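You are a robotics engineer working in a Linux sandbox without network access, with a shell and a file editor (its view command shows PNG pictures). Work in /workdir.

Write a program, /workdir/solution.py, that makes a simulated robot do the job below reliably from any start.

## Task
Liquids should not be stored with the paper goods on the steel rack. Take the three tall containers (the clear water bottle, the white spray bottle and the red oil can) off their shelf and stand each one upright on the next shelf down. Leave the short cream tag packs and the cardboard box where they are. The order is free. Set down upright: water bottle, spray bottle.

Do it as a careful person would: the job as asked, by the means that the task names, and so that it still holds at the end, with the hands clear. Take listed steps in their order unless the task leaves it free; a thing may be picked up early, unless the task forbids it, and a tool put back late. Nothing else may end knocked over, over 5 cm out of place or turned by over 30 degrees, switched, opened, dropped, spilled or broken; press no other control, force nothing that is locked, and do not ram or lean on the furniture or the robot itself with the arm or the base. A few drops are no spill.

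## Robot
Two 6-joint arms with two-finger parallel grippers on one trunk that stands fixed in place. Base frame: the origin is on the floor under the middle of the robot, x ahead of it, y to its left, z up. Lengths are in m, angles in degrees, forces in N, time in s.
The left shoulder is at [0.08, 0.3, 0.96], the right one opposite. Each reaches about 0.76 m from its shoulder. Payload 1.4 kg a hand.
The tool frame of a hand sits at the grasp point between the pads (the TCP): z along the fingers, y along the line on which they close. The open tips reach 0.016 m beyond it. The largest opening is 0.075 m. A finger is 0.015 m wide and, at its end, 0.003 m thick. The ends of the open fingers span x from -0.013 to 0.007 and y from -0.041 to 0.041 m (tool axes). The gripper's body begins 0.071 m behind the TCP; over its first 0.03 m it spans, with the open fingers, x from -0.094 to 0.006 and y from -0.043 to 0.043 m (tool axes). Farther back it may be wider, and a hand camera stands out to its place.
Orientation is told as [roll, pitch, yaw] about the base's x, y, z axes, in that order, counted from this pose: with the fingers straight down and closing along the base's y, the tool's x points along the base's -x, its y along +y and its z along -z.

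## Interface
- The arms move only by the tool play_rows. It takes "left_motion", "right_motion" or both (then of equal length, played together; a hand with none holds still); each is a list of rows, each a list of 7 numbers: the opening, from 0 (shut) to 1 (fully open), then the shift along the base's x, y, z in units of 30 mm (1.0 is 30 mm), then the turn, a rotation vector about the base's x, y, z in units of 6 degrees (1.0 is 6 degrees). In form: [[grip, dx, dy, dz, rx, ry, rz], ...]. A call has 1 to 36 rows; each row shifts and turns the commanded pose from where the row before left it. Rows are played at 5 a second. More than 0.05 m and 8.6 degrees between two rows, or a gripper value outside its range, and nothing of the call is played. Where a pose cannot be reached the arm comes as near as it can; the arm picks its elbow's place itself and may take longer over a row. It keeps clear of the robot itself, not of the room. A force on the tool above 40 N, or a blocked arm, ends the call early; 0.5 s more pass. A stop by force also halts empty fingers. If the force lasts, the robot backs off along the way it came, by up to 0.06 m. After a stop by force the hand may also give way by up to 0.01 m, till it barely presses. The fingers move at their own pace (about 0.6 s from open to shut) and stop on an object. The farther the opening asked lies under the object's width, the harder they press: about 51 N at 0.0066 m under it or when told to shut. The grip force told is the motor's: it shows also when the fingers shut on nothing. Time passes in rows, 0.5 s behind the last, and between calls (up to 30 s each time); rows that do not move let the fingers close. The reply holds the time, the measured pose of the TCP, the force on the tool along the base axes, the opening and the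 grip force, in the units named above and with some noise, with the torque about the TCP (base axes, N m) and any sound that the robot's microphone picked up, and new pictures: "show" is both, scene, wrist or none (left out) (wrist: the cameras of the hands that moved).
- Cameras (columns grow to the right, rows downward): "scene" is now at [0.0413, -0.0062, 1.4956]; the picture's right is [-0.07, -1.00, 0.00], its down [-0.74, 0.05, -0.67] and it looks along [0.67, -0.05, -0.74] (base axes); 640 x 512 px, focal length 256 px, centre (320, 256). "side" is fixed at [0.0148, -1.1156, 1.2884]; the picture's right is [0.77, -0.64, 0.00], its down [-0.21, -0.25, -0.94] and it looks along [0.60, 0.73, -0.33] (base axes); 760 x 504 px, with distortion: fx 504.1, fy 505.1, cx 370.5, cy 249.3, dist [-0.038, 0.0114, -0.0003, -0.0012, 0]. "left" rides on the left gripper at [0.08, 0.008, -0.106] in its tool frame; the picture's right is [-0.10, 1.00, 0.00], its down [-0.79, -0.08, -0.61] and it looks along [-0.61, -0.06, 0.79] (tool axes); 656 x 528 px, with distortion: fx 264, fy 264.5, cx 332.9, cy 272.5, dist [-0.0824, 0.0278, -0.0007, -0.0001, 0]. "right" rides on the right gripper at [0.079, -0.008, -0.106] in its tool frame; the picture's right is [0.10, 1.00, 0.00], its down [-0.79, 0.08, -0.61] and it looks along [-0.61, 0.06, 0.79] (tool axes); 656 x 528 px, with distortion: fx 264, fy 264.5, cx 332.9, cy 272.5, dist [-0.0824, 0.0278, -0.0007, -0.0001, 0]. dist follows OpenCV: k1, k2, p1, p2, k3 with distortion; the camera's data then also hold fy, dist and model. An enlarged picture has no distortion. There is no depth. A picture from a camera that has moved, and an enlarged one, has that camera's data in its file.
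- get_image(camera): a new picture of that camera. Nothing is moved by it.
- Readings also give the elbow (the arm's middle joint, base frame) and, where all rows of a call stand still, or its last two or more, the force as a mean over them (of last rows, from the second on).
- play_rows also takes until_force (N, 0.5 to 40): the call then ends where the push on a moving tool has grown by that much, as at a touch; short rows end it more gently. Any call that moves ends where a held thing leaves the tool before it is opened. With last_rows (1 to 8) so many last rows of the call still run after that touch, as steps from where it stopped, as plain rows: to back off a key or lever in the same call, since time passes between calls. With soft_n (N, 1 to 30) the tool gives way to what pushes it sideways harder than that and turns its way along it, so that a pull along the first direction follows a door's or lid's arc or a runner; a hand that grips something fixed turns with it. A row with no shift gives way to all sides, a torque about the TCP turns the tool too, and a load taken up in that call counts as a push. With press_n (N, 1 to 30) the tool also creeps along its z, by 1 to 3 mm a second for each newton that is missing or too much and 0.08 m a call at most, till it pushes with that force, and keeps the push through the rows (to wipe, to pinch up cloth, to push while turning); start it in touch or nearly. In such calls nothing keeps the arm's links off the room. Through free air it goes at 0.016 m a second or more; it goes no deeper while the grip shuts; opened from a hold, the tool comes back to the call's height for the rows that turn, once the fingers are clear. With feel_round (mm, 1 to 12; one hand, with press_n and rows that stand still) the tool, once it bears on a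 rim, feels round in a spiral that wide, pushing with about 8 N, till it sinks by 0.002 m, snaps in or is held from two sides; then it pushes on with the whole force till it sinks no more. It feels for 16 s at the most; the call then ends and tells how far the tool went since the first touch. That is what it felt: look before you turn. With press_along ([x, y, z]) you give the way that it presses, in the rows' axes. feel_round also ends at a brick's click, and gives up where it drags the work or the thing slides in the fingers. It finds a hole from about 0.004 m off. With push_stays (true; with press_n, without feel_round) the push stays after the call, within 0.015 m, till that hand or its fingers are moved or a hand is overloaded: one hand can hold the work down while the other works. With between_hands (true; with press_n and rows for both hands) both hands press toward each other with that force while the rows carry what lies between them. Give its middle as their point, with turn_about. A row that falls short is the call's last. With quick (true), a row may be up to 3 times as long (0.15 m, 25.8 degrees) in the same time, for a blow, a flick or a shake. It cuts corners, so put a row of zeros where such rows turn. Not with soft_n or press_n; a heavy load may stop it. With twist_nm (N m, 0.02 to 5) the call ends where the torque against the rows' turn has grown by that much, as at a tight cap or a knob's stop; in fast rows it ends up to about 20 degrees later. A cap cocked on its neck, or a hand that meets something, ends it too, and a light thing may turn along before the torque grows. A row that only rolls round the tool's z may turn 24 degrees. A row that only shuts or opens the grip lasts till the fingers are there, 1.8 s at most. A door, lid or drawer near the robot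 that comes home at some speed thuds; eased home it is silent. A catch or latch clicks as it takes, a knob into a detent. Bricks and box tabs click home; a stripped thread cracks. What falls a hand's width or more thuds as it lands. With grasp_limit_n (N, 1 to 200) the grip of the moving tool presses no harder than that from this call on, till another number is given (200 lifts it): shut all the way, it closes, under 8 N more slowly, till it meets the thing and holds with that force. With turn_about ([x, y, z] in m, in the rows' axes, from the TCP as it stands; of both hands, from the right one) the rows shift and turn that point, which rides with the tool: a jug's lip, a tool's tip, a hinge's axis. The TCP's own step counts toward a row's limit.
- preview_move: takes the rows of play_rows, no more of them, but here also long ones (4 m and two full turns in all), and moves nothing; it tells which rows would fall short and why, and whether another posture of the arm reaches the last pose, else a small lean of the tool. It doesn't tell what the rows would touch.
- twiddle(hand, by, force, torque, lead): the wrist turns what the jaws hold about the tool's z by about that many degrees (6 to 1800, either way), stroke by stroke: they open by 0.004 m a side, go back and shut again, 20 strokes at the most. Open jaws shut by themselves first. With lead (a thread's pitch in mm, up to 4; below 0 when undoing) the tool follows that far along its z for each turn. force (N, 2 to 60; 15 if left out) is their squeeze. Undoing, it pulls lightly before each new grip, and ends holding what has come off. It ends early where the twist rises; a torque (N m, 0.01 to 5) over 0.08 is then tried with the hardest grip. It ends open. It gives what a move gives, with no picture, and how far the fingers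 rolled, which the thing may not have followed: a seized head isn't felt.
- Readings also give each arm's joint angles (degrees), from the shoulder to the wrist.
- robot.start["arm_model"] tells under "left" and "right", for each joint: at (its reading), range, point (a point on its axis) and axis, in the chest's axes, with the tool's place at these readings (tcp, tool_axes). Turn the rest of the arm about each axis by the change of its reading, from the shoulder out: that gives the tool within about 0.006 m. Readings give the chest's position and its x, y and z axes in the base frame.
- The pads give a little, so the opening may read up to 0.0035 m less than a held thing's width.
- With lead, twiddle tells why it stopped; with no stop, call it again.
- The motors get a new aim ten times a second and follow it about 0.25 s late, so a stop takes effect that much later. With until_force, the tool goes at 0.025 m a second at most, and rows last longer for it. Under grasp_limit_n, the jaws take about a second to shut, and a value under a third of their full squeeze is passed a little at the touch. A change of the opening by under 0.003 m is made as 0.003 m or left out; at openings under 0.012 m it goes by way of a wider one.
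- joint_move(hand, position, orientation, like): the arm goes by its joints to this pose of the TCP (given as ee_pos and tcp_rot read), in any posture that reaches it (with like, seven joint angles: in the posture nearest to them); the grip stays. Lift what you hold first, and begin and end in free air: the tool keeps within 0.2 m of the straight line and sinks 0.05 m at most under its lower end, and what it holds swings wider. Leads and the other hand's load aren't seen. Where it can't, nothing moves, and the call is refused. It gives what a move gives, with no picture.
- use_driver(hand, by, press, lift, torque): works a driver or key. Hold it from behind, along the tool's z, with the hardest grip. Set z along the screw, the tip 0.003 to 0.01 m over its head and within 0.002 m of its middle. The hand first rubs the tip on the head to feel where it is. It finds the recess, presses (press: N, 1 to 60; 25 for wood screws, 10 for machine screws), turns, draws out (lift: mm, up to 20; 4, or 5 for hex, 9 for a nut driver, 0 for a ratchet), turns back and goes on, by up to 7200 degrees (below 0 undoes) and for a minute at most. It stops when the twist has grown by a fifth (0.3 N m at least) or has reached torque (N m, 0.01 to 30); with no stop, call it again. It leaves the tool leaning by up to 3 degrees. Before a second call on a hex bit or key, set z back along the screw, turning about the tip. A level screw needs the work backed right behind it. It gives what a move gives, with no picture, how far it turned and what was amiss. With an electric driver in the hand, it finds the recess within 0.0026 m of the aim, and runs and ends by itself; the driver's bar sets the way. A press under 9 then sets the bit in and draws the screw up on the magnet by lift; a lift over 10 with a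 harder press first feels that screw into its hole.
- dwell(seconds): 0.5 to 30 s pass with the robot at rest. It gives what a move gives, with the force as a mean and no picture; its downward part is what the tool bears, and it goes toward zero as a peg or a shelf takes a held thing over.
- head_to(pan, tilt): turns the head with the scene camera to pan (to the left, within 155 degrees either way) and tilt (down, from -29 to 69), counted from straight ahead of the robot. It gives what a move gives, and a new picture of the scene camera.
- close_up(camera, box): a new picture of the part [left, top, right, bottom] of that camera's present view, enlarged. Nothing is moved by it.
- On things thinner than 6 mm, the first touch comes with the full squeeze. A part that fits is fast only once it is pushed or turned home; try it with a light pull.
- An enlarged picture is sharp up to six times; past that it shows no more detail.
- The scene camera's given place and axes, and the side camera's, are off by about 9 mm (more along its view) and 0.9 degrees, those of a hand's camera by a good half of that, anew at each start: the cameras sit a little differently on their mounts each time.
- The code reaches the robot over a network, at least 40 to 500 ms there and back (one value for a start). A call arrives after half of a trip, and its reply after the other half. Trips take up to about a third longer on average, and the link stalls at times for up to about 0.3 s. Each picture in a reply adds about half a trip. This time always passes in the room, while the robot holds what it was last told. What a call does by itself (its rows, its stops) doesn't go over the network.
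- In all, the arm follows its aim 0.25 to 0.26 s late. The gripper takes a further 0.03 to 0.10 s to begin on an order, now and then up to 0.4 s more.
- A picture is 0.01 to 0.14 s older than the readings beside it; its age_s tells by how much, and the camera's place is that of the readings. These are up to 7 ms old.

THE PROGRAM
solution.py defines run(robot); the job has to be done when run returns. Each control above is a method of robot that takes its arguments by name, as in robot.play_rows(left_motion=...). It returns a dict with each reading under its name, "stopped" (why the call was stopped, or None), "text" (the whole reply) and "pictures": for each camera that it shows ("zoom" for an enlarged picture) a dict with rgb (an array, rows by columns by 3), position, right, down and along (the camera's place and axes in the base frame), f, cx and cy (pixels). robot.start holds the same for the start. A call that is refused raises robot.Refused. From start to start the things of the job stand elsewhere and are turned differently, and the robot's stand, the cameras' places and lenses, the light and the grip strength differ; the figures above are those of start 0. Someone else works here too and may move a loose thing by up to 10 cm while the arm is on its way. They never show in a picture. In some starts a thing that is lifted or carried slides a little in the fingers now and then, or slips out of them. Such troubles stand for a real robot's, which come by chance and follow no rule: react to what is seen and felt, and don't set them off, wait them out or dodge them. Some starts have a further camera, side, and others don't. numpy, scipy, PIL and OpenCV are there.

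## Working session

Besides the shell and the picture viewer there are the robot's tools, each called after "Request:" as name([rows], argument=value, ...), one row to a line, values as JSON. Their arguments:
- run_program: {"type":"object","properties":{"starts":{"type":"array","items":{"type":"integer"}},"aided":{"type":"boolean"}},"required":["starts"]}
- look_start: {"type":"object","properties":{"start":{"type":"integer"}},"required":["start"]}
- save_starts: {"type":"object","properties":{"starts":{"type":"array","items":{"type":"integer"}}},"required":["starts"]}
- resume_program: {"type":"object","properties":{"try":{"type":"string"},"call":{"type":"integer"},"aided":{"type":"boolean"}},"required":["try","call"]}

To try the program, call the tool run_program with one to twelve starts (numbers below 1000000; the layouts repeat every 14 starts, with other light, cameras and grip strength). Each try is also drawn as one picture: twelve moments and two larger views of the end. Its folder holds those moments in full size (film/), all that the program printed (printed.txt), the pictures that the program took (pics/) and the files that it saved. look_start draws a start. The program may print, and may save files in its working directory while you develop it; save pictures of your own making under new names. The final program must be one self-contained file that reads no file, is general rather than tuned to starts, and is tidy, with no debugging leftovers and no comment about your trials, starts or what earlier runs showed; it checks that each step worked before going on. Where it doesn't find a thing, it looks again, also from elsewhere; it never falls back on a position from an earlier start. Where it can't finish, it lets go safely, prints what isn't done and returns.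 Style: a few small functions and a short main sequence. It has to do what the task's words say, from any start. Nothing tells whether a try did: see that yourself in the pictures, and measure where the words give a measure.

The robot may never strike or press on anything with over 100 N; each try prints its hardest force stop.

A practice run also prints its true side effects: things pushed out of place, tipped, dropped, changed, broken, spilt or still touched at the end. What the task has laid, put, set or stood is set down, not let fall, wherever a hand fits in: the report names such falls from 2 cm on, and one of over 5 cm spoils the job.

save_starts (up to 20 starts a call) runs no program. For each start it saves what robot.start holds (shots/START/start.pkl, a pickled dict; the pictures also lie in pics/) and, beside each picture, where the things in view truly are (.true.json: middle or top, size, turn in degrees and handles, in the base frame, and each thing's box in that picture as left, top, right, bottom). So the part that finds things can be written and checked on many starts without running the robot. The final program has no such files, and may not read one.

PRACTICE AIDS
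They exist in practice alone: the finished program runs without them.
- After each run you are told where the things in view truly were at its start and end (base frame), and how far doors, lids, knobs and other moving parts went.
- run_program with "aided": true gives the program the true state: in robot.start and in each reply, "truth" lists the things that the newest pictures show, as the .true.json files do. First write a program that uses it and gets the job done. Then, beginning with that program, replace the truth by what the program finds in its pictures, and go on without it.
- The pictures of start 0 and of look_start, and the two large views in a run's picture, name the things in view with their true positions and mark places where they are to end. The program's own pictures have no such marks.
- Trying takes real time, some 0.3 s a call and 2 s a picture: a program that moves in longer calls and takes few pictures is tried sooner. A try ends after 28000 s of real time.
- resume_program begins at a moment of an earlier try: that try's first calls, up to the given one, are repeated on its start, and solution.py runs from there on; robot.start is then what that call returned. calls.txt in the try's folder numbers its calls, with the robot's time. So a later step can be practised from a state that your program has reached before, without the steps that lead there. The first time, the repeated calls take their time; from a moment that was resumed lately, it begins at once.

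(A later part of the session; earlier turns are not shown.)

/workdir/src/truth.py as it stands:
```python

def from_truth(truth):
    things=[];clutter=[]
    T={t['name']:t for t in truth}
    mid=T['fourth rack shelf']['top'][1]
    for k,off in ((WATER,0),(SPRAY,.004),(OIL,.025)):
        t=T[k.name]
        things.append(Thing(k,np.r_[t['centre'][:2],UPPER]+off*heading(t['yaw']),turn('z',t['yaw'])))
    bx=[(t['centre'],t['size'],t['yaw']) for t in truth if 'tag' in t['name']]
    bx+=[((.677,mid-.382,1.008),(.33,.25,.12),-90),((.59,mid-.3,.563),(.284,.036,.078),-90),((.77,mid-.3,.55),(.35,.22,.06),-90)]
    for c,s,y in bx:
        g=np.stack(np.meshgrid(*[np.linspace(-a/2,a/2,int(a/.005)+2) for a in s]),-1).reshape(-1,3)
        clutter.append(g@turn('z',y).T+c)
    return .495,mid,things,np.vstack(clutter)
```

View /workdir/v/a.png

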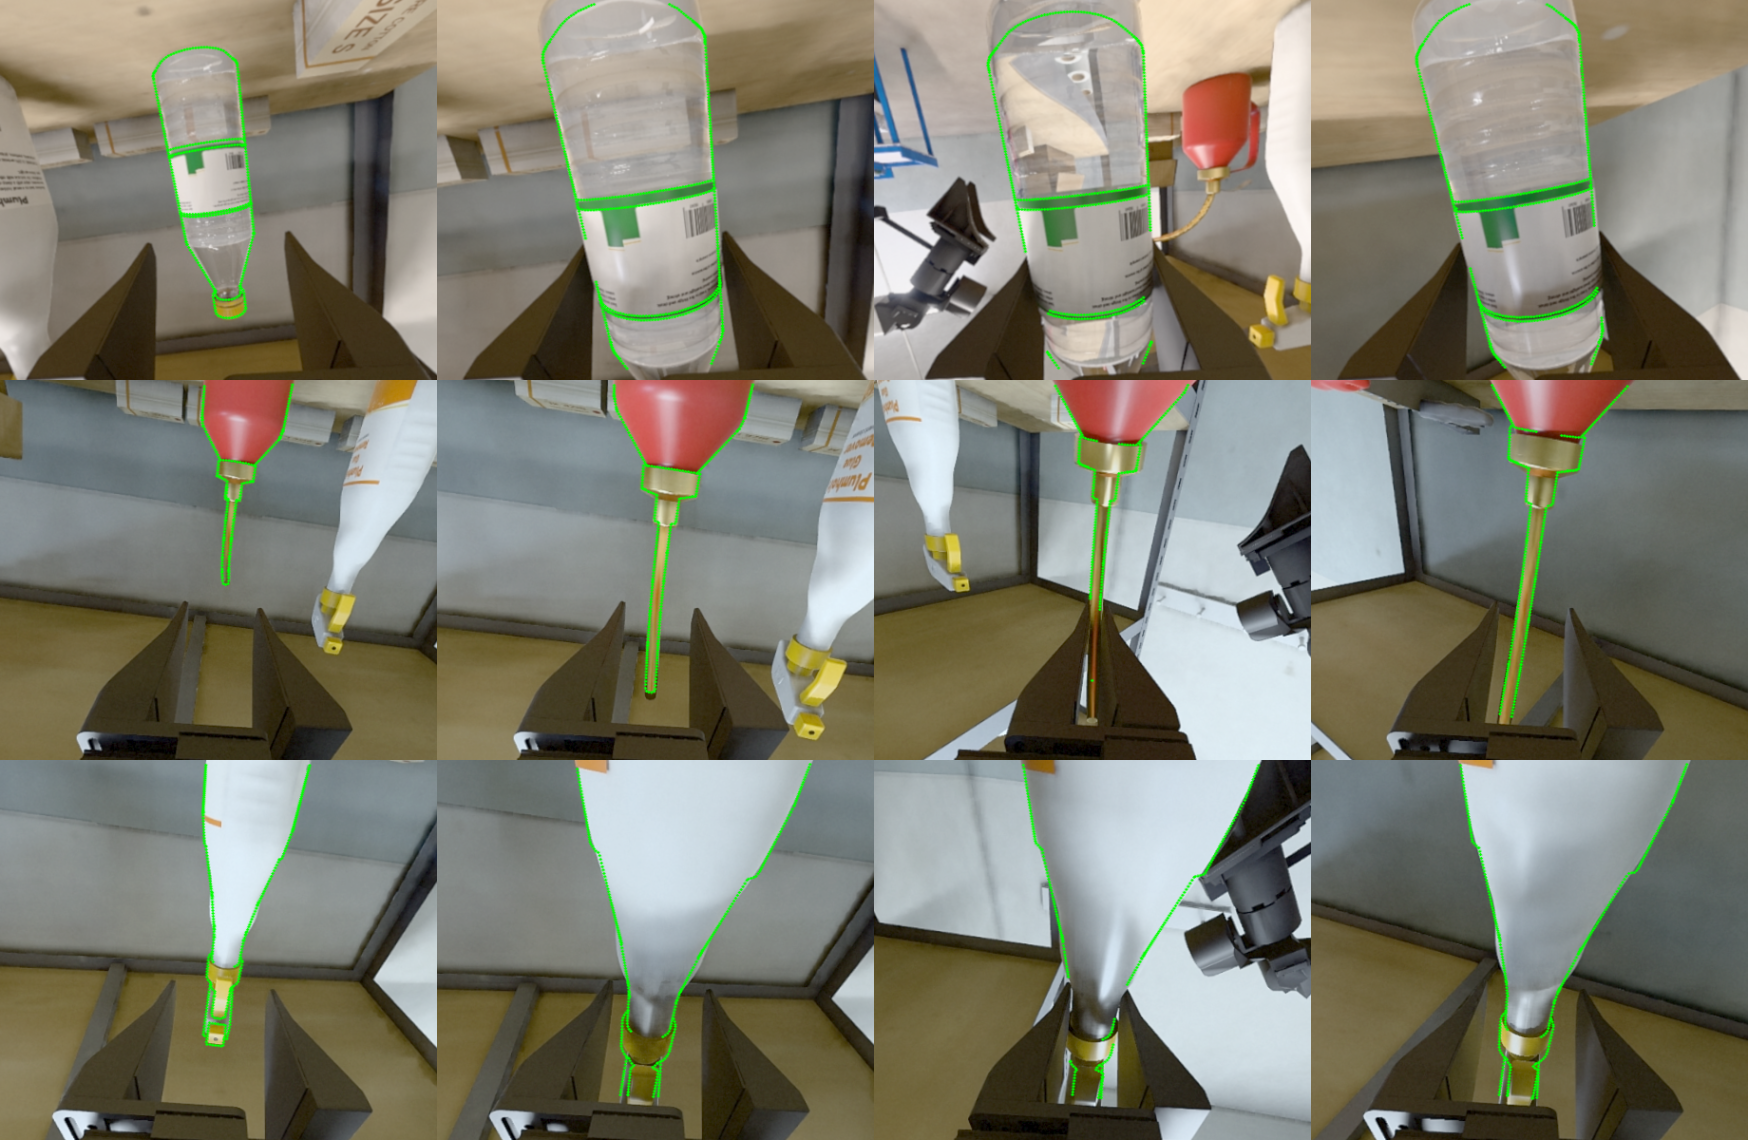

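```bash
cd /workdir && ls && cat mk.sh && wc -l src/* && cat src/a_geom.py
```

```text
__pycache__
data.py
ik.py
kin0.py
lib.py
mk.sh
mont.py
o1.txt
o2.txt
ov.py
pics
rect.py
rect2.py
runs
shots
solution.py
src
start0
t1.py
t2.py
t3.py
t4.py
t5.py
t6.py
t7.py
t8.py
v
v1.py
v2.py
v3.py
v4.py
vz.py
cat src/a_geom.py src/b_plan.py src/c_look.py src/truth.py > lib.py
  224 src/a_geom.py
   74 src/aided.py
  245 src/b_plan.py
   46 src/base0.py
  128 src/c_look.py
   56 src/d_hand.py
   25 src/e1.py
   18 src/e2.py
   18 src/e3.py
   36 src/e4.py
   20 src/e4h.py
    7 src/e5.py
   58 src/e6.py
   14 src/truth.py
  969 total
"""Move the water bottle, the spray bottle and the oil can one shelf down, upright.

The head camera finds the rack and the containers by fitting their shapes to colour edges. A planner picks
the hand, the grasp and a clear way; the hand camera guides the fingers and watches what they hold.

Lengths are in metres and angles in degrees; the shapes are written in millimetres. A hand pose is
(x, y, z, yaw, pitch, roll): with all angles zero the fingers point ahead and the camera hangs below them.
"""
from dataclasses import dataclass, replace
from itertools import product

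import cv2
import numpy as np
from scipy import ndimage
from scipy.optimize import least_squares
from scipy.spatial import ConvexHull
from scipy.spatial.transform import Rotation

UPPER, LOWER, ROOF = 0.948, 0.524, 1.372        # tops of the rack's shelves
BEAM, RACK_WIDTH, RACK_DEPTH = 0.045, 1.13, 0.44
FULL_OPEN = 0.075
SIDE = {"left": 1, "right": -1}
UP = np.array([0.0, 0.0, 1.0])
LEVEL = np.array([[0.0, 0, 1], [0, 1, 0], [-1, 0, 0]])


# ---------------------------------------------------------------- geometry

def turn(axes, angles):
    return Rotation.from_euler(axes, angles, degrees=True).as_matrix()


def heading(yaw):
    return np.array([np.cos(np.radians(yaw)), np.sin(np.radians(yaw)), 0.0])


def tool_axes(pose):
    return turn("ZYX", pose[..., 3:]) @ LEVEL


def tool_pose(position, axes):
    return np.r_[position, Rotation.from_matrix(axes @ LEVEL.T).as_euler("ZYX", degrees=True)]


def shifted(pose, shift):
    return pose + np.concatenate([shift, np.zeros_like(shift)], -1)


def backed(pose, distance):
    """The pose drawn back along the fingers."""
    return shifted(pose, -distance * tool_axes(pose)[..., 2])


def span(step):
    """The size of a step between hand poses; a degree counts as 4 mm."""
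    return np.maximum(np.linalg.norm(step[..., :3], axis=-1), 0.004 * np.linalg.norm(step[..., 3:], axis=-1))


def resample(corners, gap):
    legs = [np.linspace(a, b, int(span(b - a) / gap) + 2)[1:] for a, b in zip(corners, corners[1:])]
    return np.vstack([corners[0], *legs])


# ---------------------------------------------------------------- shapes: lists of (colour, corners of a convex piece)

def lathe(colour, *rings, squareness=2.0):
    """Slabs between rings (z, radius) or (z, half length, half width)."""
    angle = np.linspace(0, 2 * np.pi, 32, endpoint=False)
    unit = np.c_[np.cos(angle), np.sin(angle)]
    unit /= np.linalg.norm(unit, squareness, axis=1, keepdims=True)
    loops = [np.c_[unit * (ring[1], ring[-1]), np.full(32, ring[0])] / 1000 for ring in rings]
    return [(colour, np.vstack(pair)) for pair in zip(loops, loops[1:])]


def strip(colour, *knots):
    """A bent bar in the x-z plane through knots (x, z, half thickness, half width)."""
    knots = np.array(knots, float)
    along = np.gradient(knots[:, :2], axis=0)
    across = along[:, ::-1] * (-1, 1) / np.linalg.norm(along, axis=1, keepdims=True)
    section = ((1, 0.45), (0.45, 1), (-0.45, 1), (-1, 0.45), (-1, -0.45), (-0.45, -1), (0.45, -1), (1, -0.45))
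    loops = [np.array([(x + a * t * n[0], b * w, z + a * t * n[1]) for a, b in section]) / 1000
             for (x, z, t, w), n in zip(knots, across)]
    return [(colour, np.vstack(pair)) for pair in zip(loops, loops[1:])]


def slab(colour, half_width, *outline):
    """A convex outline in the x-z plane with a thickness."""
    return [(colour, np.array([(x, y, z) for x, z in outline for y in (-half_width, half_width)]) / 1000)]


def skin(pieces, gap):
    """Points about `gap` apart on the faces of the pieces."""
    points = []
    for _, corners in pieces:
        for face in corners[ConvexHull(corners).simplices]:
            n = int(2 * np.ptp(face, axis=0).max() / gap) + 1
            i, j = np.triu_indices(n + 1)
            points.append(np.c_[i, j - i, n - j] @ face / n)
    points = np.vstack(points)
    points = points[np.argsort(-np.linalg.norm(points - points.mean(0), axis=1))]
    return points[np.unique(np.round(points / gap), axis=0, return_index=True)[1]]


def fingers(opening):
    """Both fingers in the tool's axes, through sections (z, far edge, inner face, outer face)."""
    sections = [np.array([(x, y, z) for x in (7, far) for y in faces]) / 1000 + (0, opening / 2, 0) for z, far, *faces in (
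        (16, -4, 0.5, 1.2), (8, -6, -0.8, 3.3), (-6, -16, -1, 5.4), (-21, -30, -0.2, 10.5), (-37, -47, 1.7, 17.8),
        (-53, -63, 0, 24), (-66, -74, 0, 24))]
    return [("black", np.vstack(pair) * (1, side, 1)) for side in (1, -1) for pair in zip(sections, sections[1:])]


PALM = slab("black", 45, (7, -62), (-52, -62), (-94, -54), (-94, -94), (7, -94))


class Field:
    """The distance to the nearest of some points and boxes, kept on a grid."""

    def __init__(self, low, high, cell, points, boxes=()):
        self.low, self.cell = np.array(low), cell
        self.size = ((high - self.low) / cell).astype(int) + 1
        free = np.ones(self.size, bool)
        for corners in boxes:
            free[tuple(slice(a, b + 1) for a, b in self.cells(np.array(corners)).T)] = False
        free[tuple(self.cells(points).T)] = False
        self.distance = (cell * ndimage.distance_transform_edt(free)).astype(np.float32)

    def cells(self, points):
        return np.clip(((points - self.low) / self.cell + 0.5).astype(int), 0, self.size - 1)

    def __call__(self, points):
        cells = self.cells(points)
        return self.distance[cells[..., 0], cells[..., 1], cells[..., 2]]


@dataclass(frozen=True)
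class Grip:
    """A way to hold a container at which the tall fingers and the palm miss its other parts."""
    point: tuple        # (x, z) of the grasp point on the container
    widths: tuple       # least and greatest opening that means it is held there
    facing: float       # heading of the fingers against the container's x axis ...
    leeway: float       # ... and how far it may differ
    pitches: tuple
    cost: float = 0.0
    opening: float = FULL_OPEN
    rolls: tuple = (0,)


class Shape:
    """Something that is only looked at."""

    def __init__(self, pieces):
        self.pieces, self.balance = pieces, np.zeros(3)


class Kind:
    """A container: its weight (N) and the height of its balance point, its shape, and how it can be held.

    `lane` is the y near which it is best put, to leave room for the others.
    """

    def __init__(self, name, weight, balance, lane, pieces, grips):
        self.name, self.weight, self.balance, self.lane = name, weight, balance * UP, lane
        self.pieces, self.grips = pieces, grips
        self.points, dense = skin(pieces, 0.025), skin(pieces, 0.004)
        self.field = Field(dense.min(0) - 0.11, dense.max(0) + 0.11, 0.005, dense)


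WATER = Kind("water bottle", 4.5, 0.085, 0.22,
             lathe("clear", (0, 26), (6, 32), (57, 32)) + lathe("green", (57, 32), (61, 32))
             + lathe("white", (61, 32), (107, 32)) + lathe("green", (107, 32), (109, 32))
             + lathe("clear", (109, 32), (136, 32), (190, 13), (197, 13)) + lathe("yellow", (197, 16), (216, 16)),
             [Grip((0, 0.104), (0.055, 0.069), 0, 180, (18, 14)), Grip((0, 0.118), (0.055, 0.069), 0, 180, (18, 12, 7), 0.5)])
SPRAY = Kind("spray bottle", 7.0, 0.085, 0.02,
             lathe("white", (0, 47, 24), (7, 52, 29), (100, 52, 29), (115, 48, 27), squareness=2.8)
             + lathe("white", (115, 48, 27), (150, 30, 19), (178, 14.5), (186, 13.5), (208, 13.5), squareness=2.2)
             + lathe("yellow", (208, 16.5), (229, 16.5)) + lathe("yellow", (229, 11), (241, 11))
             + slab("white", 12, (-46, 250), (-46, 270), (22, 270), (31, 260), (36, 241), (-14, 241))
             + slab("white", 12, (16, 241), (36, 241), (39, 232), (34, 226))
             + slab("yellow", 8, (-59, 251), (-59, 267), (-46, 267), (-46, 251))
             + strip("yellow", (-37, 247, 4.5, 6.5), (-44, 220, 4, 6.5), (-42, 200, 3, 6.5)),
             [Grip((0, 0.186), (0.021, 0.04), 180, 93, (-6, -10, -15), opening=0.054),
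              Grip((-0.004, 0.186), (0.021, 0.04), 0, 3, (-6, -10), 0.3, opening=0.054),
              Grip((-0.004, 0.184), (0.021, 0.04), 0, 10, (-10, -15), 2.0, opening=0.064),
              Grip((-0.01, 0.082), (0.05, 0.066), 0, 10, (14, 12, 17), 1.0),
              Grip((0.01, 0.085), (0.05, 0.066), 180, 10, (14, 12, 17), 1.0)])
OIL = Kind("oil can", 3.0, 0.045, -0.18,
           lathe("red", (0, 39), (66, 39), (71, 37.5), (96, 17)) + lathe("brass", (96, 19), (109, 19), (112, 8), (128, 8))
           + strip("brass", (0, 128, 4.5, 4.5), (-10, 148, 4.3, 4.3), (-25, 165, 4, 4), (-50, 178, 3.5, 3.5),
                   (-80, 183, 3, 3), (-118, 182, 2.2, 2.2))
           + strip("steel", (9, 125, 1, 6), (30, 129, 1, 7), (45, 126, 1, 7), (61, 117, 1, 7))
           + strip("red", (20, 104, 1.3, 8), (52, 100, 1.3, 8), (62, 93, 1.3, 8), (64, 85, 1.3, 8), (64, 35, 1.3, 8),
                   (60, 25, 1.3, 8), (39, 13, 1.3, 8)),
           [Grip((0.003, 0.105), (0.031, 0.046), 180, 12, (28, 24, 20)),
            Grip((-0.078, 0.183), (0.002, 0.016), 0, 50, (2,), 0.3, opening=0.044, rolls=(90, -90))])
KINDS = (WATER, SPRAY, OIL)


@dataclass(frozen=True, eq=False)
class Thing:
    """A container at a place: `foot` is the middle of its base, `axes` its turn."""
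    kind: Kind
    foot: np.ndarray
    axes: np.ndarray

    def at(self, points):
        return points @ self.axes.T + self.foot

    def moved(self, shift, axes):
        return Thing(self.kind, axes @ self.foot + shift, axes @ self.axes)

    def seen_from(self, position, axes):
        return self.moved(-position @ axes, axes.T)

    @property
    def lean(self):
        return np.degrees(np.arccos(np.clip(self.axes[2, 2], -1, 1)))

    @property
    def yaw(self):
        return np.degrees(np.arctan2(self.axes[1, 0], self.axes[0, 0]))

    @property
    def centre(self):
        return self.at(self.kind.balance)
```

```bash
cd /workdir && cat src/b_plan.py
```

```text
# ---------------------------------------------------------------- the arm and the room it has

class Arm:
    """The arm's posture for each of some hand poses."""

    def __init__(self, side, poses):
        self.side, self.position, self.axes = side, poses[:, :3], tool_axes(poses)
        root = np.array([0.06, 0.3 * SIDE[side], 0.96])
        self.wrist = self.position - self.axes @ (0.044, 0, 0.1663)
        swing = np.arctan2(self.wrist[:, 1] - root[1], self.wrist[:, 0] - root[0])
        out = np.c_[np.cos(swing), np.sin(swing), 0 * swing]
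        ahead, sink = np.sum(self.axes[:, :, 2] * out, 1), -self.axes[:, 2, 2]
        dip = np.arctan2(sink, ahead)
        self.link = out * np.cos(dip)[:, None] - UP * np.sin(dip)[:, None]
        self.top = out * np.sin(dip)[:, None] + UP * np.cos(dip)[:, None]
        self.shoulder, self.hinge = root + 0.02 * out, self.wrist - 0.074 * self.link
        self.across, self.straightness = np.c_[-out[:, 1], out[:, 0], 0 * swing], np.hypot(ahead, sink)
        far, high = np.sum((self.hinge - self.shoulder) * out, 1), (self.hinge - self.shoulder)[:, 2]
        reach = np.hypot(far, high)
        lift = np.arctan2(far, high) - np.arccos(np.clip((0.264**2 + reach**2 - 0.2522**2) / (0.528 * reach), -1, 1))
        self.elbow = self.shoulder + 0.264 * (out * np.sin(lift)[:, None] + UP * np.cos(lift)[:, None])
        forearm = np.arctan2(far - 0.264 * np.sin(lift), high - 0.264 * np.cos(lift)) % (2 * np.pi) + 0.240
        self.hinge_angle = np.degrees(dip - forearm) + 90
        self.margins = [103 - np.abs(np.degrees(lift) - 15), 175 - np.degrees(forearm - lift), (0.513 - reach) * 500,
                        88 - np.degrees(np.arccos(np.clip(self.straightness, 0, 1))),
                        118 - np.degrees(np.arccos(np.clip(-np.sum(self.axes[:, :, 0] * self.top, 1), -1, 1)))]

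    def balls(self):
        """Centres and radii of balls that enclose the forearm, the wrist and the hand camera."""
        balls = [(self.elbow + share * (self.hinge - self.elbow) + 0.02 * (1 - share) * UP, 0.055 - 0.015 * share)
                 for share in np.linspace(0, 1, 6)]
        balls += [(self.wrist - 0.037 * self.link, 0.036), (self.wrist, 0.032)]
        balls += [(self.wrist + rise * self.top + ahead * self.link, 0.03) for rise in (0.04, 0.062) for ahead in (0.012, -0.02)]
        balls += [(self.position + self.axes @ centre, radius) for *centre, radius in (
            (-0.044, 0, -0.11, 0.032), (-0.044, 0, -0.14, 0.03), (0.0, 0, -0.12, 0.009), (0.025, 0, -0.12, 0.009),
            (0.05, 0, -0.12, 0.009), (0.086, 0.008 * SIDE[self.side], -0.115, 0.019))]
        return np.stack([centre for centre, _ in balls], 1), np.array([radius for _, radius in balls])

    def leads(self, load):
        """Point, axis and angle by which each soft joint has to be led to bear the load, from the hand inward."""
        joints = ((self.wrist, self.axes[:, :, 2], 10), (self.wrist, self.top, 10), (self.hinge, self.across, 10),
                  (self.elbow, self.across, 80), (self.shoulder, self.across, 80))     # stiffness in N m a radian
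        for point, axis, stiffness in joints:
            lever = self.position + self.axes @ load.centre - point
            yield point, axis, load.kind.weight * (lever[:, 1] * axis[:, 0] - lever[:, 0] * axis[:, 1]) / stiffness

    def spare(self, load=None):
        """The degrees left to the nearest joint limit."""
        lead = np.degrees(list(self.leads(load))[2][2]) if load else 0
        return np.min([*self.margins, 88 - np.abs(self.hinge_angle + lead)], axis=0)

    def droop(self, load):
        """The angle by which the loaded fingers point below their aim."""
        return np.degrees(np.abs(sum(angle for _, _, angle in list(self.leads(load))[2:]))) * self.straightness

    def aims(self, load=None, share=1.0):
        """The positions and turns to command, so that the hand rests at the poses with that share of the load."""
        position, turns = self.position, Rotation.from_matrix(self.axes)
        for point, axis, angle in self.leads(load) if load else ():
            bend = Rotation.from_rotvec(axis * (share * angle)[:, None])
            position, turns = point + bend.apply(position - point), bend * turns
        return position, turns


HAND_POINTS = skin(fingers(FULL_OPEN) + PALM, 0.025)


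def rest_pose(side):
    return np.array([0.30, 0.32 * SIDE[side], 1.03, 0, 45, 0])


def surroundings(front, middle, clutter):
    """The distance field of the rack, the robot's stand and the things that stay."""
    right, left = middle - RACK_WIDTH / 2, middle + RACK_WIDTH / 2
    boxes = [((front, right, top - BEAM), (front + RACK_DEPTH, left, top)) for top in (LOWER, UPPER, ROOF)]
    boxes += [((front - 0.005, y, 0), (front + 0.04, y + 0.045, 2)) for y in (right - 0.035, left - 0.01)]
    boxes += [((-0.1, -0.45, 0.79), (0.18, 0.45, 0.865)), ((-0.1, -0.1, 0), (0.1, 0.1, 0.8))]
    return Field((0.0, -0.62, 0.44), (0.92, 0.62, 1.43), 0.007, clutter, boxes)


@dataclass(frozen=True)
class Room:
    """What one arm has to keep clear of, the other arm at rest included."""
    side: str
    front: float
    fixed: Field
    things: tuple

    def gap(self, points):
        other_arm = np.abs(points - (0.13, -0.32 * SIDE[self.side], 1.13)) - (0.2, 0.07, 0.22)
        return np.min([self.fixed(points), other_arm.max(-1)]
                      + [thing.kind.field((points - thing.foot) @ thing.axes) for thing in self.things], axis=0)

    def clearance(self, poses, load=None):
        """For each pose, the least gap of arm, hand and load (a thing in the tool's axes); joint limits count too."""
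        arm = Arm(self.side, poses)
        centres, radii = arm.balls()
        riders = np.vstack([HAND_POINTS, load.at(load.kind.points)]) if load else HAND_POINTS
        points = np.concatenate([centres, riders @ arm.axes.transpose(0, 2, 1) + poses[:, None, :3]], 1)
        gaps = self.gap(points) - np.r_[radii, np.zeros(len(riders))]
        return np.minimum(gaps.min(1), 0.008 + 0.004 * arm.spare(load))

    def without(self, kind):
        return replace(self, things=tuple(thing for thing in self.things if thing.kind is not kind))


def crowding(clearance, wanted=0.04):
    return np.maximum(0, 1 - clearance / wanted) ** 2


def route(room, start, goal, guesses, load=None, tries=400):
    """A short, roomy way from start to goal, improved from the best of some guessed lists of corners.

    With a load, the second corner is a halt, where the hand must droop too little to count as blocked.
    Returns the way's cost, its least clearance and its corners.
    """
    def cost(corners):
        poses = resample(np.array([start, *corners, goal]), 0.02)
        clearance = room.clearance(poses, load)[1:]
        price = span(np.diff(poses, axis=0)) @ (1 + 30 * crowding(clearance)) + 3 * crowding(clearance.min(), 0.025)
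        if load:
            droop = Arm(room.side, np.array(corners[1:2])).droop(load)[0]
            price += np.sum(((poses[:, 4] - start[4]) / 40) ** 2) / 3 + max(0, droop - MOST_DROOP)
        return price

    costs = [cost(corners) for corners in guesses]
    least, best = min(costs), np.array(guesses[int(np.argmin(costs))], float)
    chance = np.random.default_rng(0)
    for _ in range(tries):
        step = chance.normal(size=6) * (0.025, 0.04, 0.025, 10, 4, 0) * (chance.random(6) < 0.5) * chance.choice((0.4, 1.5))
        first = chance.integers(len(best))
        trial = best.copy()
        trial[first:first + chance.integers(1, 3)] += step
        if (price := cost(trial)) < least:
            least, best = price, trial
    corners = np.array([start, *best, goal])
    return least, room.clearance(resample(corners, 0.008), load).min(), corners


# ---------------------------------------------------------------- plans

STAND_OFF, LIFT, HOVER, LEAST_GAP, MOST_DROOP = 0.11, 0.028, 0.04, 0.008, 7.5


@dataclass(frozen=True)
class Plan:
    cost: float
    side: str
    thing: Thing
    grip: Grip
    grasp: np.ndarray
    carry: np.ndarray = None

    @property
    def load(self):
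        return self.thing.seen_from(self.grasp[:3], tool_axes(self.grasp))


def lifted(grasp):
    return shifted(grasp, LIFT * UP - 0.3 * LIFT * heading(grasp[3]))


def withdrawn(pose):
    """The pose after leaving a container; fingers that pointed upward are lowered on the way, to spare the wrist."""
    return backed(np.maximum(pose, (-np.inf,) * 4 + (5, -np.inf)), STAND_OFF)


def cheapest(options, count):
    return sorted(options, key=lambda option: option.cost)[:count]


def grasps(room, thing):
    """The grasps that this arm can come in to and lift from."""
    others = room.without(thing.kind)
    for grip in thing.kind.grips:
        offsets = np.linspace(-grip.leeway, grip.leeway, 2 * int(grip.leeway / 6) + 3)
        for offset, pitch, roll in product(offsets, grip.pitches, grip.rolls):
            yaw = (thing.yaw + grip.facing + offset + 180) % 360 - 180
            if abs(yaw) > 85:
                continue
            grasp = np.r_[thing.at(np.array([grip.point[0], 0, grip.point[1]])), yaw, pitch, roll]
            clearance = others.clearance(resample([backed(grasp, STAND_OFF), grasp, lifted(grasp)], 0.02))
            if clearance.min() > LEAST_GAP:
                askew = 0 if grip.leeway == 180 else (offset / grip.leeway) ** 2
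                cost = 6 * crowding(clearance.min()) + 0.3 * askew + 0.02 * abs(pitch - grip.pitches[0]) + grip.cost
                yield Plan(cost + 0.2 * (yaw / 60) ** 2, room.side, thing, grip, grasp)


def spots(room, plan):
    """Hand poses above free places on the lower shelf, with their costs, the best first."""
    load, reach = plan.load, np.linalg.norm((plan.thing.foot - plan.grasp[:3])[:2])
    height = plan.grasp[2] - plan.thing.foot[2] + LOWER
    poses = np.array([np.r_[(room.front + x, y, height) - reach * heading(yaw), yaw, plan.grasp[4:]] for x, y, yaw in
                      product((0.10, 0.13, 0.16, 0.19, 0.22), np.arange(-0.36, 0.37, 0.03), range(-60, 61, 15))])
    feet, above = poses[:, :3] + tool_axes(poses) @ load.foot, shifted(poses, UP * HOVER)
    clearance = np.min([room.clearance(poses), room.clearance(withdrawn(poses)), room.clearance(above, load)], axis=0)
    costs = 6 * crowding(clearance) + (feet[:, 0] - room.front - 0.13) ** 2 * 100 + (feet[:, 1] - load.kind.lane) ** 2 * 30
    for thing in room.things:
        if thing.foot[2] < UPPER - BEAM:
            costs += 6 * crowding(np.linalg.norm(feet - thing.foot, axis=1), 0.2)
    return [(costs[i], above[i]) for i in np.argsort(costs) if clearance[i] > LEAST_GAP]


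def with_carry(room, plan, tries=500):
    """The plan with a way to the lower shelf, or None."""
    start, sign = lifted(plan.grasp), SIDE[room.side]

    def way(spot_cost, goal, tries):
        guesses = [[shifted(start, 0.01 * UP - 0.06 * heading(start[3])),
                    (room.front - 0.1, sign * high_y, start[2] + 0.02, -sign * 80, *start[4:]),
                    (room.front - 0.1, sign * low_y, goal[2] + 0.04, -sign * yaw, goal[4] + tilt, goal[5]),
                    shifted(goal, 0.01 * UP - 0.06 * heading(goal[3]))]
                   for high_y, low_y, yaw, tilt in product((0.1, -0.04), (0.1, -0.04, -0.2), (45, 70), (0, 10))]
        cost, gap, corners = route(room, start, goal, guesses, plan.load, tries)
        return gap, replace(plan, cost=plan.cost + spot_cost + cost, carry=corners)

    free = spots(room, plan)
    if not free:
        return None
    spot = min(free[:30:3], key=lambda spot: way(*spot, 0)[1].cost)
    gap, plan = way(*spot, tries)
    return plan if gap > LEAST_GAP else None


def best_plan(rooms, wanted):
    """The easiest move among the wanted things, or None."""
    options = [plan for thing in wanted for room in rooms.values() for plan in cheapest(grasps(room, thing), 1)]
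    plans = []
    for option in cheapest(options, 6):
        if plan := with_carry(rooms[option.side].without(option.thing.kind), option):
            plans.append(plan)
        if len(plans) == 2:
            break
    return cheapest(plans, 1)[0] if plans else None


def free_way(room, start, goal):
    """Corners of a way for the empty hand, or None."""
    sign = SIDE[room.side]
    guesses = [np.linspace(start, goal, 5)[1:4]]
    guesses += [[(x, y * sign, start[2], yaw * sign, max(start[4], 20), 0), (x, y * sign, (start[2] + goal[2]) / 2, yaw * sign, 45, 0),
                 (x, y * sign, goal[2], yaw * sign, max(goal[4], 20), 0)] for x, y, yaw in product((0.36, 0.42), (0.2, 0.05), (-20, -50))]
    _, gap, corners = route(room, start, goal, guesses, tries=300)
    return corners if gap > 0.5 * min(LEAST_GAP, room.clearance(corners[[0, -1]]).min()) else None
```

```bash
cd /workdir && cat src/c_look.py src/d_hand.py src/aided.py src/truth.py
```

```text
# ---------------------------------------------------------------- pictures

class View:
    """A picture, kept as colour gradients, and its camera."""

    def __init__(self, picture):
        self.position = np.array(picture["position"])
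        self.axes = np.array([picture[name] for name in ("right", "down", "along")]).T
        self.focal = np.array([picture["f"], picture.get("fy", picture["f"])])
        self.centre = np.array([picture["cx"], picture["cy"]]) - 0.5
        lens = np.vstack([np.c_[np.diag(self.focal), self.centre], UP])
        self.rgb = cv2.undistort(np.asarray(picture["rgb"], np.uint8), lens, np.array(picture.get("dist", np.zeros(5))))
        red, green, blue = np.log(cv2.GaussianBlur(self.rgb.astype(np.float32), (0, 0), 0.8) + 12).transpose(2, 0, 1)
        self.colour = np.dstack([(red + green + blue) / 3, red - green, green - blue])
        dy, dx = np.gradient(self.colour, axis=(0, 1))
        self.tensor = np.dstack([np.sum(dx * dx - dy * dy, 2), np.sum(2 * dx * dy, 2), np.sum(dx * dx + dy * dy, 2)])

    def project(self, points):
        """Pixels and depths."""
        local = (points - self.position) @ self.axes
        depth = np.maximum(local[..., 2], 0.01)
        return self.centre + self.focal * local[..., :2] / depth[..., None], depth

    def edginess(self, pixels, normals, blur=0.0):
        """From -1 to 1: how plainly an edge with that normal runs through each pixel."""
        field = self.tensor[..., :2] / (self.tensor[..., 2:] + FAINT_EDGE**2)
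        field = cv2.GaussianBlur(field, (0, 0), blur) if blur else field
        return np.sum(sample(field, pixels) * doubled(normals), -1)


FAINT_EDGE = 0.03


def doubled(normals):
    return np.stack([normals[..., 0] ** 2 - normals[..., 1] ** 2, 2 * normals[..., 0] * normals[..., 1]], -1)


def sample(image, pixels):
    return cv2.remap(image, np.atleast_3d(pixels).astype(np.float32), None, cv2.INTER_LINEAR)


def silhouettes(view, thing):
    """For each piece: its colour, depth, outline corners in space and in pixels, and the outward normals of its sides."""
    for colour, corners in thing.kind.pieces:
        points = thing.at(corners)
        pixels, depths = view.project(points)
        ring = cv2.convexHull(pixels.astype(np.float32), returnPoints=False)[:, 0]
        sides = np.roll(pixels[ring], -1, 0) - pixels[ring]
        yield colour, depths.mean(), points[ring], pixels[ring], sides[:, ::-1] * (1, -1) / (np.hypot(*sides.T)[:, None] + 1e-9)


def within(pixels, corners, normals, margin=0.0):
    return np.all(pixels @ normals.T < np.sum(corners * normals, 1) + margin, axis=1)


def outline(view, thing, others=(), step=3.0):
    """Points on the visible colour borders of a thing: in space, in pixels, and their normals."""
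    shapes = list(silhouettes(view, thing))
    points, normals, owners = [], [], []
    for owner, (_, _, corners, pixels, sides) in enumerate(shapes):
        marks = np.r_[0, np.cumsum(np.hypot(*(np.roll(pixels, -1, 0) - pixels).T))]
        at = np.interp(np.arange(0.5, marks[-1], max(step, marks[-1] / 600)), marks, np.arange(len(marks)))
        side = at.astype(int)
        points.append(corners[side] + (at - side)[:, None] * (np.roll(corners, -1, 0) - corners)[side])
        normals.append(sides[side])
        owners += [owner] * len(side)
    points, normals, owners = np.vstack(points), np.vstack(normals), np.array(owners)
    pixels, depths = view.project(points)
    colours = np.array([shape[0] for shape in shapes])[owners]
    seen = np.all((pixels > 4) & (pixels < np.array(view.rgb.shape[1::-1]) - 5), axis=1)
    for index, (colour, depth, _, corners, sides) in enumerate(shapes):
        seen &= ~(within(pixels + 0.7 * normals, corners, sides) & ((colours == colour) | (depths > depth)) & (owners != index))
    for other in others:
        for colour, depth, _, corners, sides in silhouettes(view, other):
            seen &= ~(within(pixels, corners, sides, 3) & ((depths > depth) | (colour == "black")))
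    return points[seen], pixels[seen], normals[seen]


def changed(thing, change, pivot):
    """The thing shifted along and turned about its own axes, round a pivot."""
    axes = thing.axes @ Rotation.from_rotvec(change[3:], degrees=True).as_matrix() @ thing.axes.T
    return thing.moved(pivot - axes @ pivot + thing.axes @ change[:3], axes)


def motions(view, thing, points, pivot):
    """How far each point's pixel goes for each of the six changes of the thing."""
    pixels = view.project(points)[0]
    nudges = [0.001 * axis for axis in thing.axes.T] + [np.cross(np.radians(0.001) * axis, points - pivot) for axis in thing.axes.T]
    return np.stack([(view.project(points + 0.01 * nudge)[0] - pixels) / 1e-5 for nudge in nudges], -1)


def fit(view, guess, spread, search, others=(), pivot=None):
    """The pose near the guess whose outline lies best on the picture's edges, and its score from 0 to 1.

    `spread` is how far each of the six changes may be off, `search` how many pixels the outline may be.
    """
    pivot = guess.centre if pivot is None else pivot
    points, pixels, normals = outline(view, guess, others)
    if len(points) < 20:
        return guess, 0.0
    grid = np.linspace(-search, search, 2 * int(search / 2) + 1)
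    shifts = np.array(list(product(grid, grid)))
    scores = view.edginess(pixels + shifts[:, None], normals, 2.0).mean(1)
    shift = shifts[np.argmax(scores * (1 - 0.15 * np.sum((shifts / search) ** 2, 1)))]
    effect = (motions(view, guess, points, pivot) * spread).reshape(-1, 6)
    change = np.linalg.solve(effect.T @ effect + len(points) * np.eye(6), effect.T @ np.tile(shift, len(points)))
    for reach in (8, 8, 5, 5, 3, 2):
        thing = changed(guess, change * spread, pivot)
        points, pixels, normals = outline(view, thing, others)
        if len(points) < 20:
            return guess, 0.0
        offsets = np.arange(-1.5 * reach, 1.5 * reach + 0.1, 0.5)
        tensor = sample(view.tensor, pixels[:, None] + offsets[:, None] * normals[:, None])
        across = np.sum(tensor[..., :2] * doubled(normals)[:, None], -1)
        peaks = (across >= ndimage.maximum_filter1d(across, 5, axis=1)) * np.maximum(across, 0) / (tensor[..., 2] + FAINT_EDGE**2)
        effect = np.einsum("ni,nij->nj", normals, motions(view, thing, points, pivot) * spread)
        step = np.zeros(6)
        for width in np.geomspace(reach, reach / 2.5, 4):
            misses = offsets - (effect @ step)[:, None]
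            pull = peaks**2 * np.exp(-0.5 * (misses / width) ** 2)
            pull /= pull.sum(1, keepdims=True) + 0.15
            weights = pull.sum(1) / width**2 / 4
            step = np.linalg.solve(effect.T * weights @ effect + np.eye(6), effect.T @ (pull @ offsets) / width**2 / 4 - change)
        change += step
    thing = changed(guess, change * spread, pivot)
    _, pixels, normals = outline(view, thing, others)
    return thing, view.edginess(pixels[None], normals).mean() if len(pixels) >= 20 else 0.0

# ---------------------------------------------------------------- the hands

SLOW, EASY, BRISK, FASTEST = 0.011, 0.02, 0.032, 0.046     # metres a row; a degree counts as 5.5 mm


class Hand:
    """An arm that is led so as to come to rest at `aim` while it bears `share` of its `load`."""

    def __init__(self, robot, side):
        self.robot, self.side, self.opening = robot, side, FULL_OPEN
        self.load, self.share = None, 0.0
        self.read(robot.start)
        self.aim = self.pose

    def read(self, reply):
        self.axes = turn("xyz", reply[f"{self.side}_tcp_rot"]) @ np.diag([-1.0, 1, -1])
        self.pose = tool_pose(reply[f"{self.side}_ee_pos"], self.axes)
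        if self.pose[4] > 80:       # pointing down, yaw and roll are one turn
            self.pose[[3, 5]] = (self.pose[3] - self.pose[5] + 180) % 360 - 180, 0
        self.width = reply[f"{self.side}_width"]

    def steps(self, path):
        """Shifts and turns of the command between rows of (pose, share)."""
        places, turns = Arm(self.side, path[:, :6]).aims(self.load, path[:, 6])
        return np.c_[np.diff(places, axis=0), (turns[1:] * turns[:-1].inv()).as_rotvec(degrees=True)]

    def play(self, steps, **options):
        rows = np.c_[np.full(len(steps), self.opening / FULL_OPEN), steps[:, :3] / 0.03, steps[:, 3:] / 6]
        reply = self.robot.play_rows(**{f"{self.side}_motion": rows.tolist()}, **options)
        self.read(reply)
        return reply["stopped"]

    def move(self, corners, paces, shares=None, **options):
        """Go through the corners, each with its pace and share of the load. Returns why it stopped, or None."""
        corners = np.atleast_2d(corners)
        shares = np.broadcast_to(self.share if shares is None else shares, len(corners))
        knots = np.c_[np.vstack([self.aim, corners]), np.r_[self.share, shares]]
        path = np.vstack([knots[0], *(np.linspace(a, b, 41)[1:] for a, b in zip(knots, knots[1:]))])
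        paces = np.repeat(np.broadcast_to(paces, len(corners)), 40)
        time = np.r_[0, np.cumsum(span(self.steps(path) * np.repeat((1, 1.4), 3)) / paces + 1e-6)]
        count = np.ceil(time[-1])
        if self.load:       # a loaded arm droops so far that it counts as blocked wherever a call ends
            count = max(min(count, 34), np.ceil(time[-1] * paces.max() / FASTEST))
        ticks = np.convolve(np.pad(np.linspace(0, time[-1], int(count) + 1), 2, "edge"), (0.25, 0.5, 0.25), "valid")
        path = np.array([np.interp(ticks, time, column) for column in path.T]).T
        for first in range(0, len(path) - 1, 36):
            if stopped := self.play(self.steps(path[first:first + 37]), **options):
                self.aim, self.share = self.pose, 0.0
                return stopped
        self.aim, self.share = path[-1, :6], path[-1, 6]
        return None

    def set_opening(self, opening, rows=4, **options):
        self.opening = min(opening, FULL_OPEN)
        return self.play(np.zeros((rows, 6)), **options)
import pickle
np.set_printoptions(linewidth=250,precision=3,suppress=True)
class Spy:
    def __init__(s,robot):
        s.robot=robot; s.start=robot.start; s.log=[]; s.tag=''; s.T={}; s.n=0; s.Refused=robot.Refused; s.name=''; s.note(robot.start,'start')
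    def note(s,r,call):
        k={}
        for t in r.get('truth',[]):
            if 'tag' in t['name']: 
                if s.n==0: s.T['tag%d'%len(s.T)]=t
            else: s.T[t['name']]=t
        s.log.append(dict(n=s.n,call=call,tag=s.tag,name=getattr(s,'name',''),**{a:b for a,b in r.items() if a not in('pictures','arm_model')},pics=list(r.get('pictures') or {})))
        s.last=r; s.n+=1
    def __getattr__(s,call):
        def f(**o):
            r=getattr(s.robot,call)(**o); s.note(r,call); return r
        return f
    def save(s): pickle.dump(s.log,open('log.pkl','wb'))
def say(R,h,tag):
    R.log[-1].update(tag=tag,side=h.side,aim=h.aim,pose=h.pose,share=h.share)
    t=R.T.get(R.name); e=(h.pose-h.aim)*[1e3,1e3,1e3,1,1,1]
    print('%3d %-8s'%(R.n-1,tag),h.pose,'err',e.round(0),'w%.1f'%(1e3*h.width),t and '%s tilt %d yaw %d'%(((t['centre']-h.pose[:3])*1e3).round(0),t['tilt'],t['yaw']),R.last['stopped'] or '',R.last.get('sound') or '')
    R.save()
def things_of(R):
    front,mid,things,cl=from_truth(list(R.T.values()))
    return [replace(t,foot=np.r_[t.foot[:2],UPPER if R.T[t.kind.name]['centre'][2]>.9 else LOWER]) for t in things]
def head(R,tag,zoom=True):
    R.tag=tag; R.head_to(pan=0,tilt=46)
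    if zoom: R.close_up(camera='scene',box=[160,90,480,346])
def job(R,h,room,p):
    g=p.grasp; sg=SIDE[p.side]; W=dict(show='wrist')
    def moved():
        t=[t for t in things_of(R) if t.kind is p.thing.kind][0]
        if np.linalg.norm(t.foot-p.thing.foot)>.008: print('MOVED',p.thing.foot,t.foot,p.thing.yaw,t.yaw); return True
    h.opening=p.grip.opening
    h.move(free_way(room,h.aim,backed(g,STAND_OFF))[1:],BRISK,show='both'); say(R,h,'standoff')
    if moved(): return
    h.move(backed(g,.05),EASY,**W); say(R,h,'near')
    if moved(): h.move(backed(g,STAND_OFF),EASY); return
    h.move(g,SLOW,**W); say(R,h,'at')
    if moved(): h.move(backed(g,STAND_OFF),EASY); return
    h.set_opening(0,5,**W); say(R,h,'shut')
    h.load=p.load; c=p.carry
    st=h.move([g,*c[:3]],[EASY,SLOW,EASY,BRISK],1.0,show='both'); say(R,h,'halt')
    if h.width<p.grip.widths[0]*.6:
        print('LOST'); print(R.last['text']); h.load=None; h.share=0; h.set_opening(FULL_OPEN); head(R,'lost'); h.move(shifted(h.aim,-.05*heading(h.aim[3])),SLOW); return
    end=shifted(c[-1],-UP*HOVER)
    st=h.move([h.aim,*c[3:],end,end],[EASY,BRISK,BRISK,BRISK,SLOW,EASY],[1,1,1,1,1,0],**W); say(R,h,'landed')
    if h.width<p.grip.widths[0]*.6: print('LOST'); print(R.last['text'])
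    h.load=None
    h.move(np.r_[h.pose[:3],h.aim[3:]],SLOW); say(R,h,'relaxed')
    h.set_opening(h.width+.008,3); say(R,h,'loose')
    h.set_opening(p.grip.opening,3,**W); say(R,h,'open')
    h.move(withdrawn(h.aim),SLOW,**W); say(R,h,'away')
def run(robot):
    R=Spy(robot)
    hands={s:Hand(R,s) for s in SIDE}
    for h in hands.values(): h.move(rest_pose(h.side),BRISK)
    head(R,'survey')
    front,mid,things,cl=from_truth(list(R.T.values())); F=surroundings(front,mid,cl)
    for attempt in range(6):
        things=things_of(R); rooms={s:Room(s,front,F,tuple(things)) for s in SIDE}
        wanted=[t for t in things if t.foot[2]>.9 and R.T[t.kind.name]['tilt']<10]
        if not wanted: break
        p=best_plan(rooms,wanted)
        if p is None: print('NO PLAN'); break
        h=hands[p.side]; R.name=p.thing.kind.name; print(R.name,p.side,p.grip.point,p.grasp,'cost %.1f'%p.cost)
        R.log[-1]['plan']=dict(name=R.name,side=p.side,grip=p.grip.__dict__,grasp=p.grasp,carry=p.carry)
        job(R,h,rooms[p.side],p)
        way=free_way(Room(p.side,front,F,tuple(things_of(R))),h.aim,rest_pose(p.side))
        if way is None: print('NO WAY'); break
        h.move(way[1:],BRISK); say(R,h,'rest')
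        head(R,'look')
    R.save()

def from_truth(truth):
    things=[];clutter=[]
    T={t['name']:t for t in truth}
    mid=T['fourth rack shelf']['top'][1]
    for k,off in ((WATER,0),(SPRAY,.004),(OIL,.025)):
        t=T[k.name]
        things.append(Thing(k,np.r_[t['centre'][:2],UPPER]+off*heading(t['yaw']),turn('z',t['yaw'])))
    bx=[(t['centre'],t['size'],t['yaw']) for t in truth if 'tag' in t['name']]
    bx+=[((.677,mid-.382,1.008),(.33,.25,.12),-90),((.59,mid-.3,.563),(.284,.036,.078),-90),((.77,mid-.3,.55),(.35,.22,.06),-90)]
    for c,s,y in bx:
        g=np.stack(np.meshgrid(*[np.linspace(-a/2,a/2,int(a/.005)+2) for a in s]),-1).reshape(-1,3)
        clutter.append(g@turn('z',y).T+c)
    return .495,mid,things,np.vstack(clutter)
```

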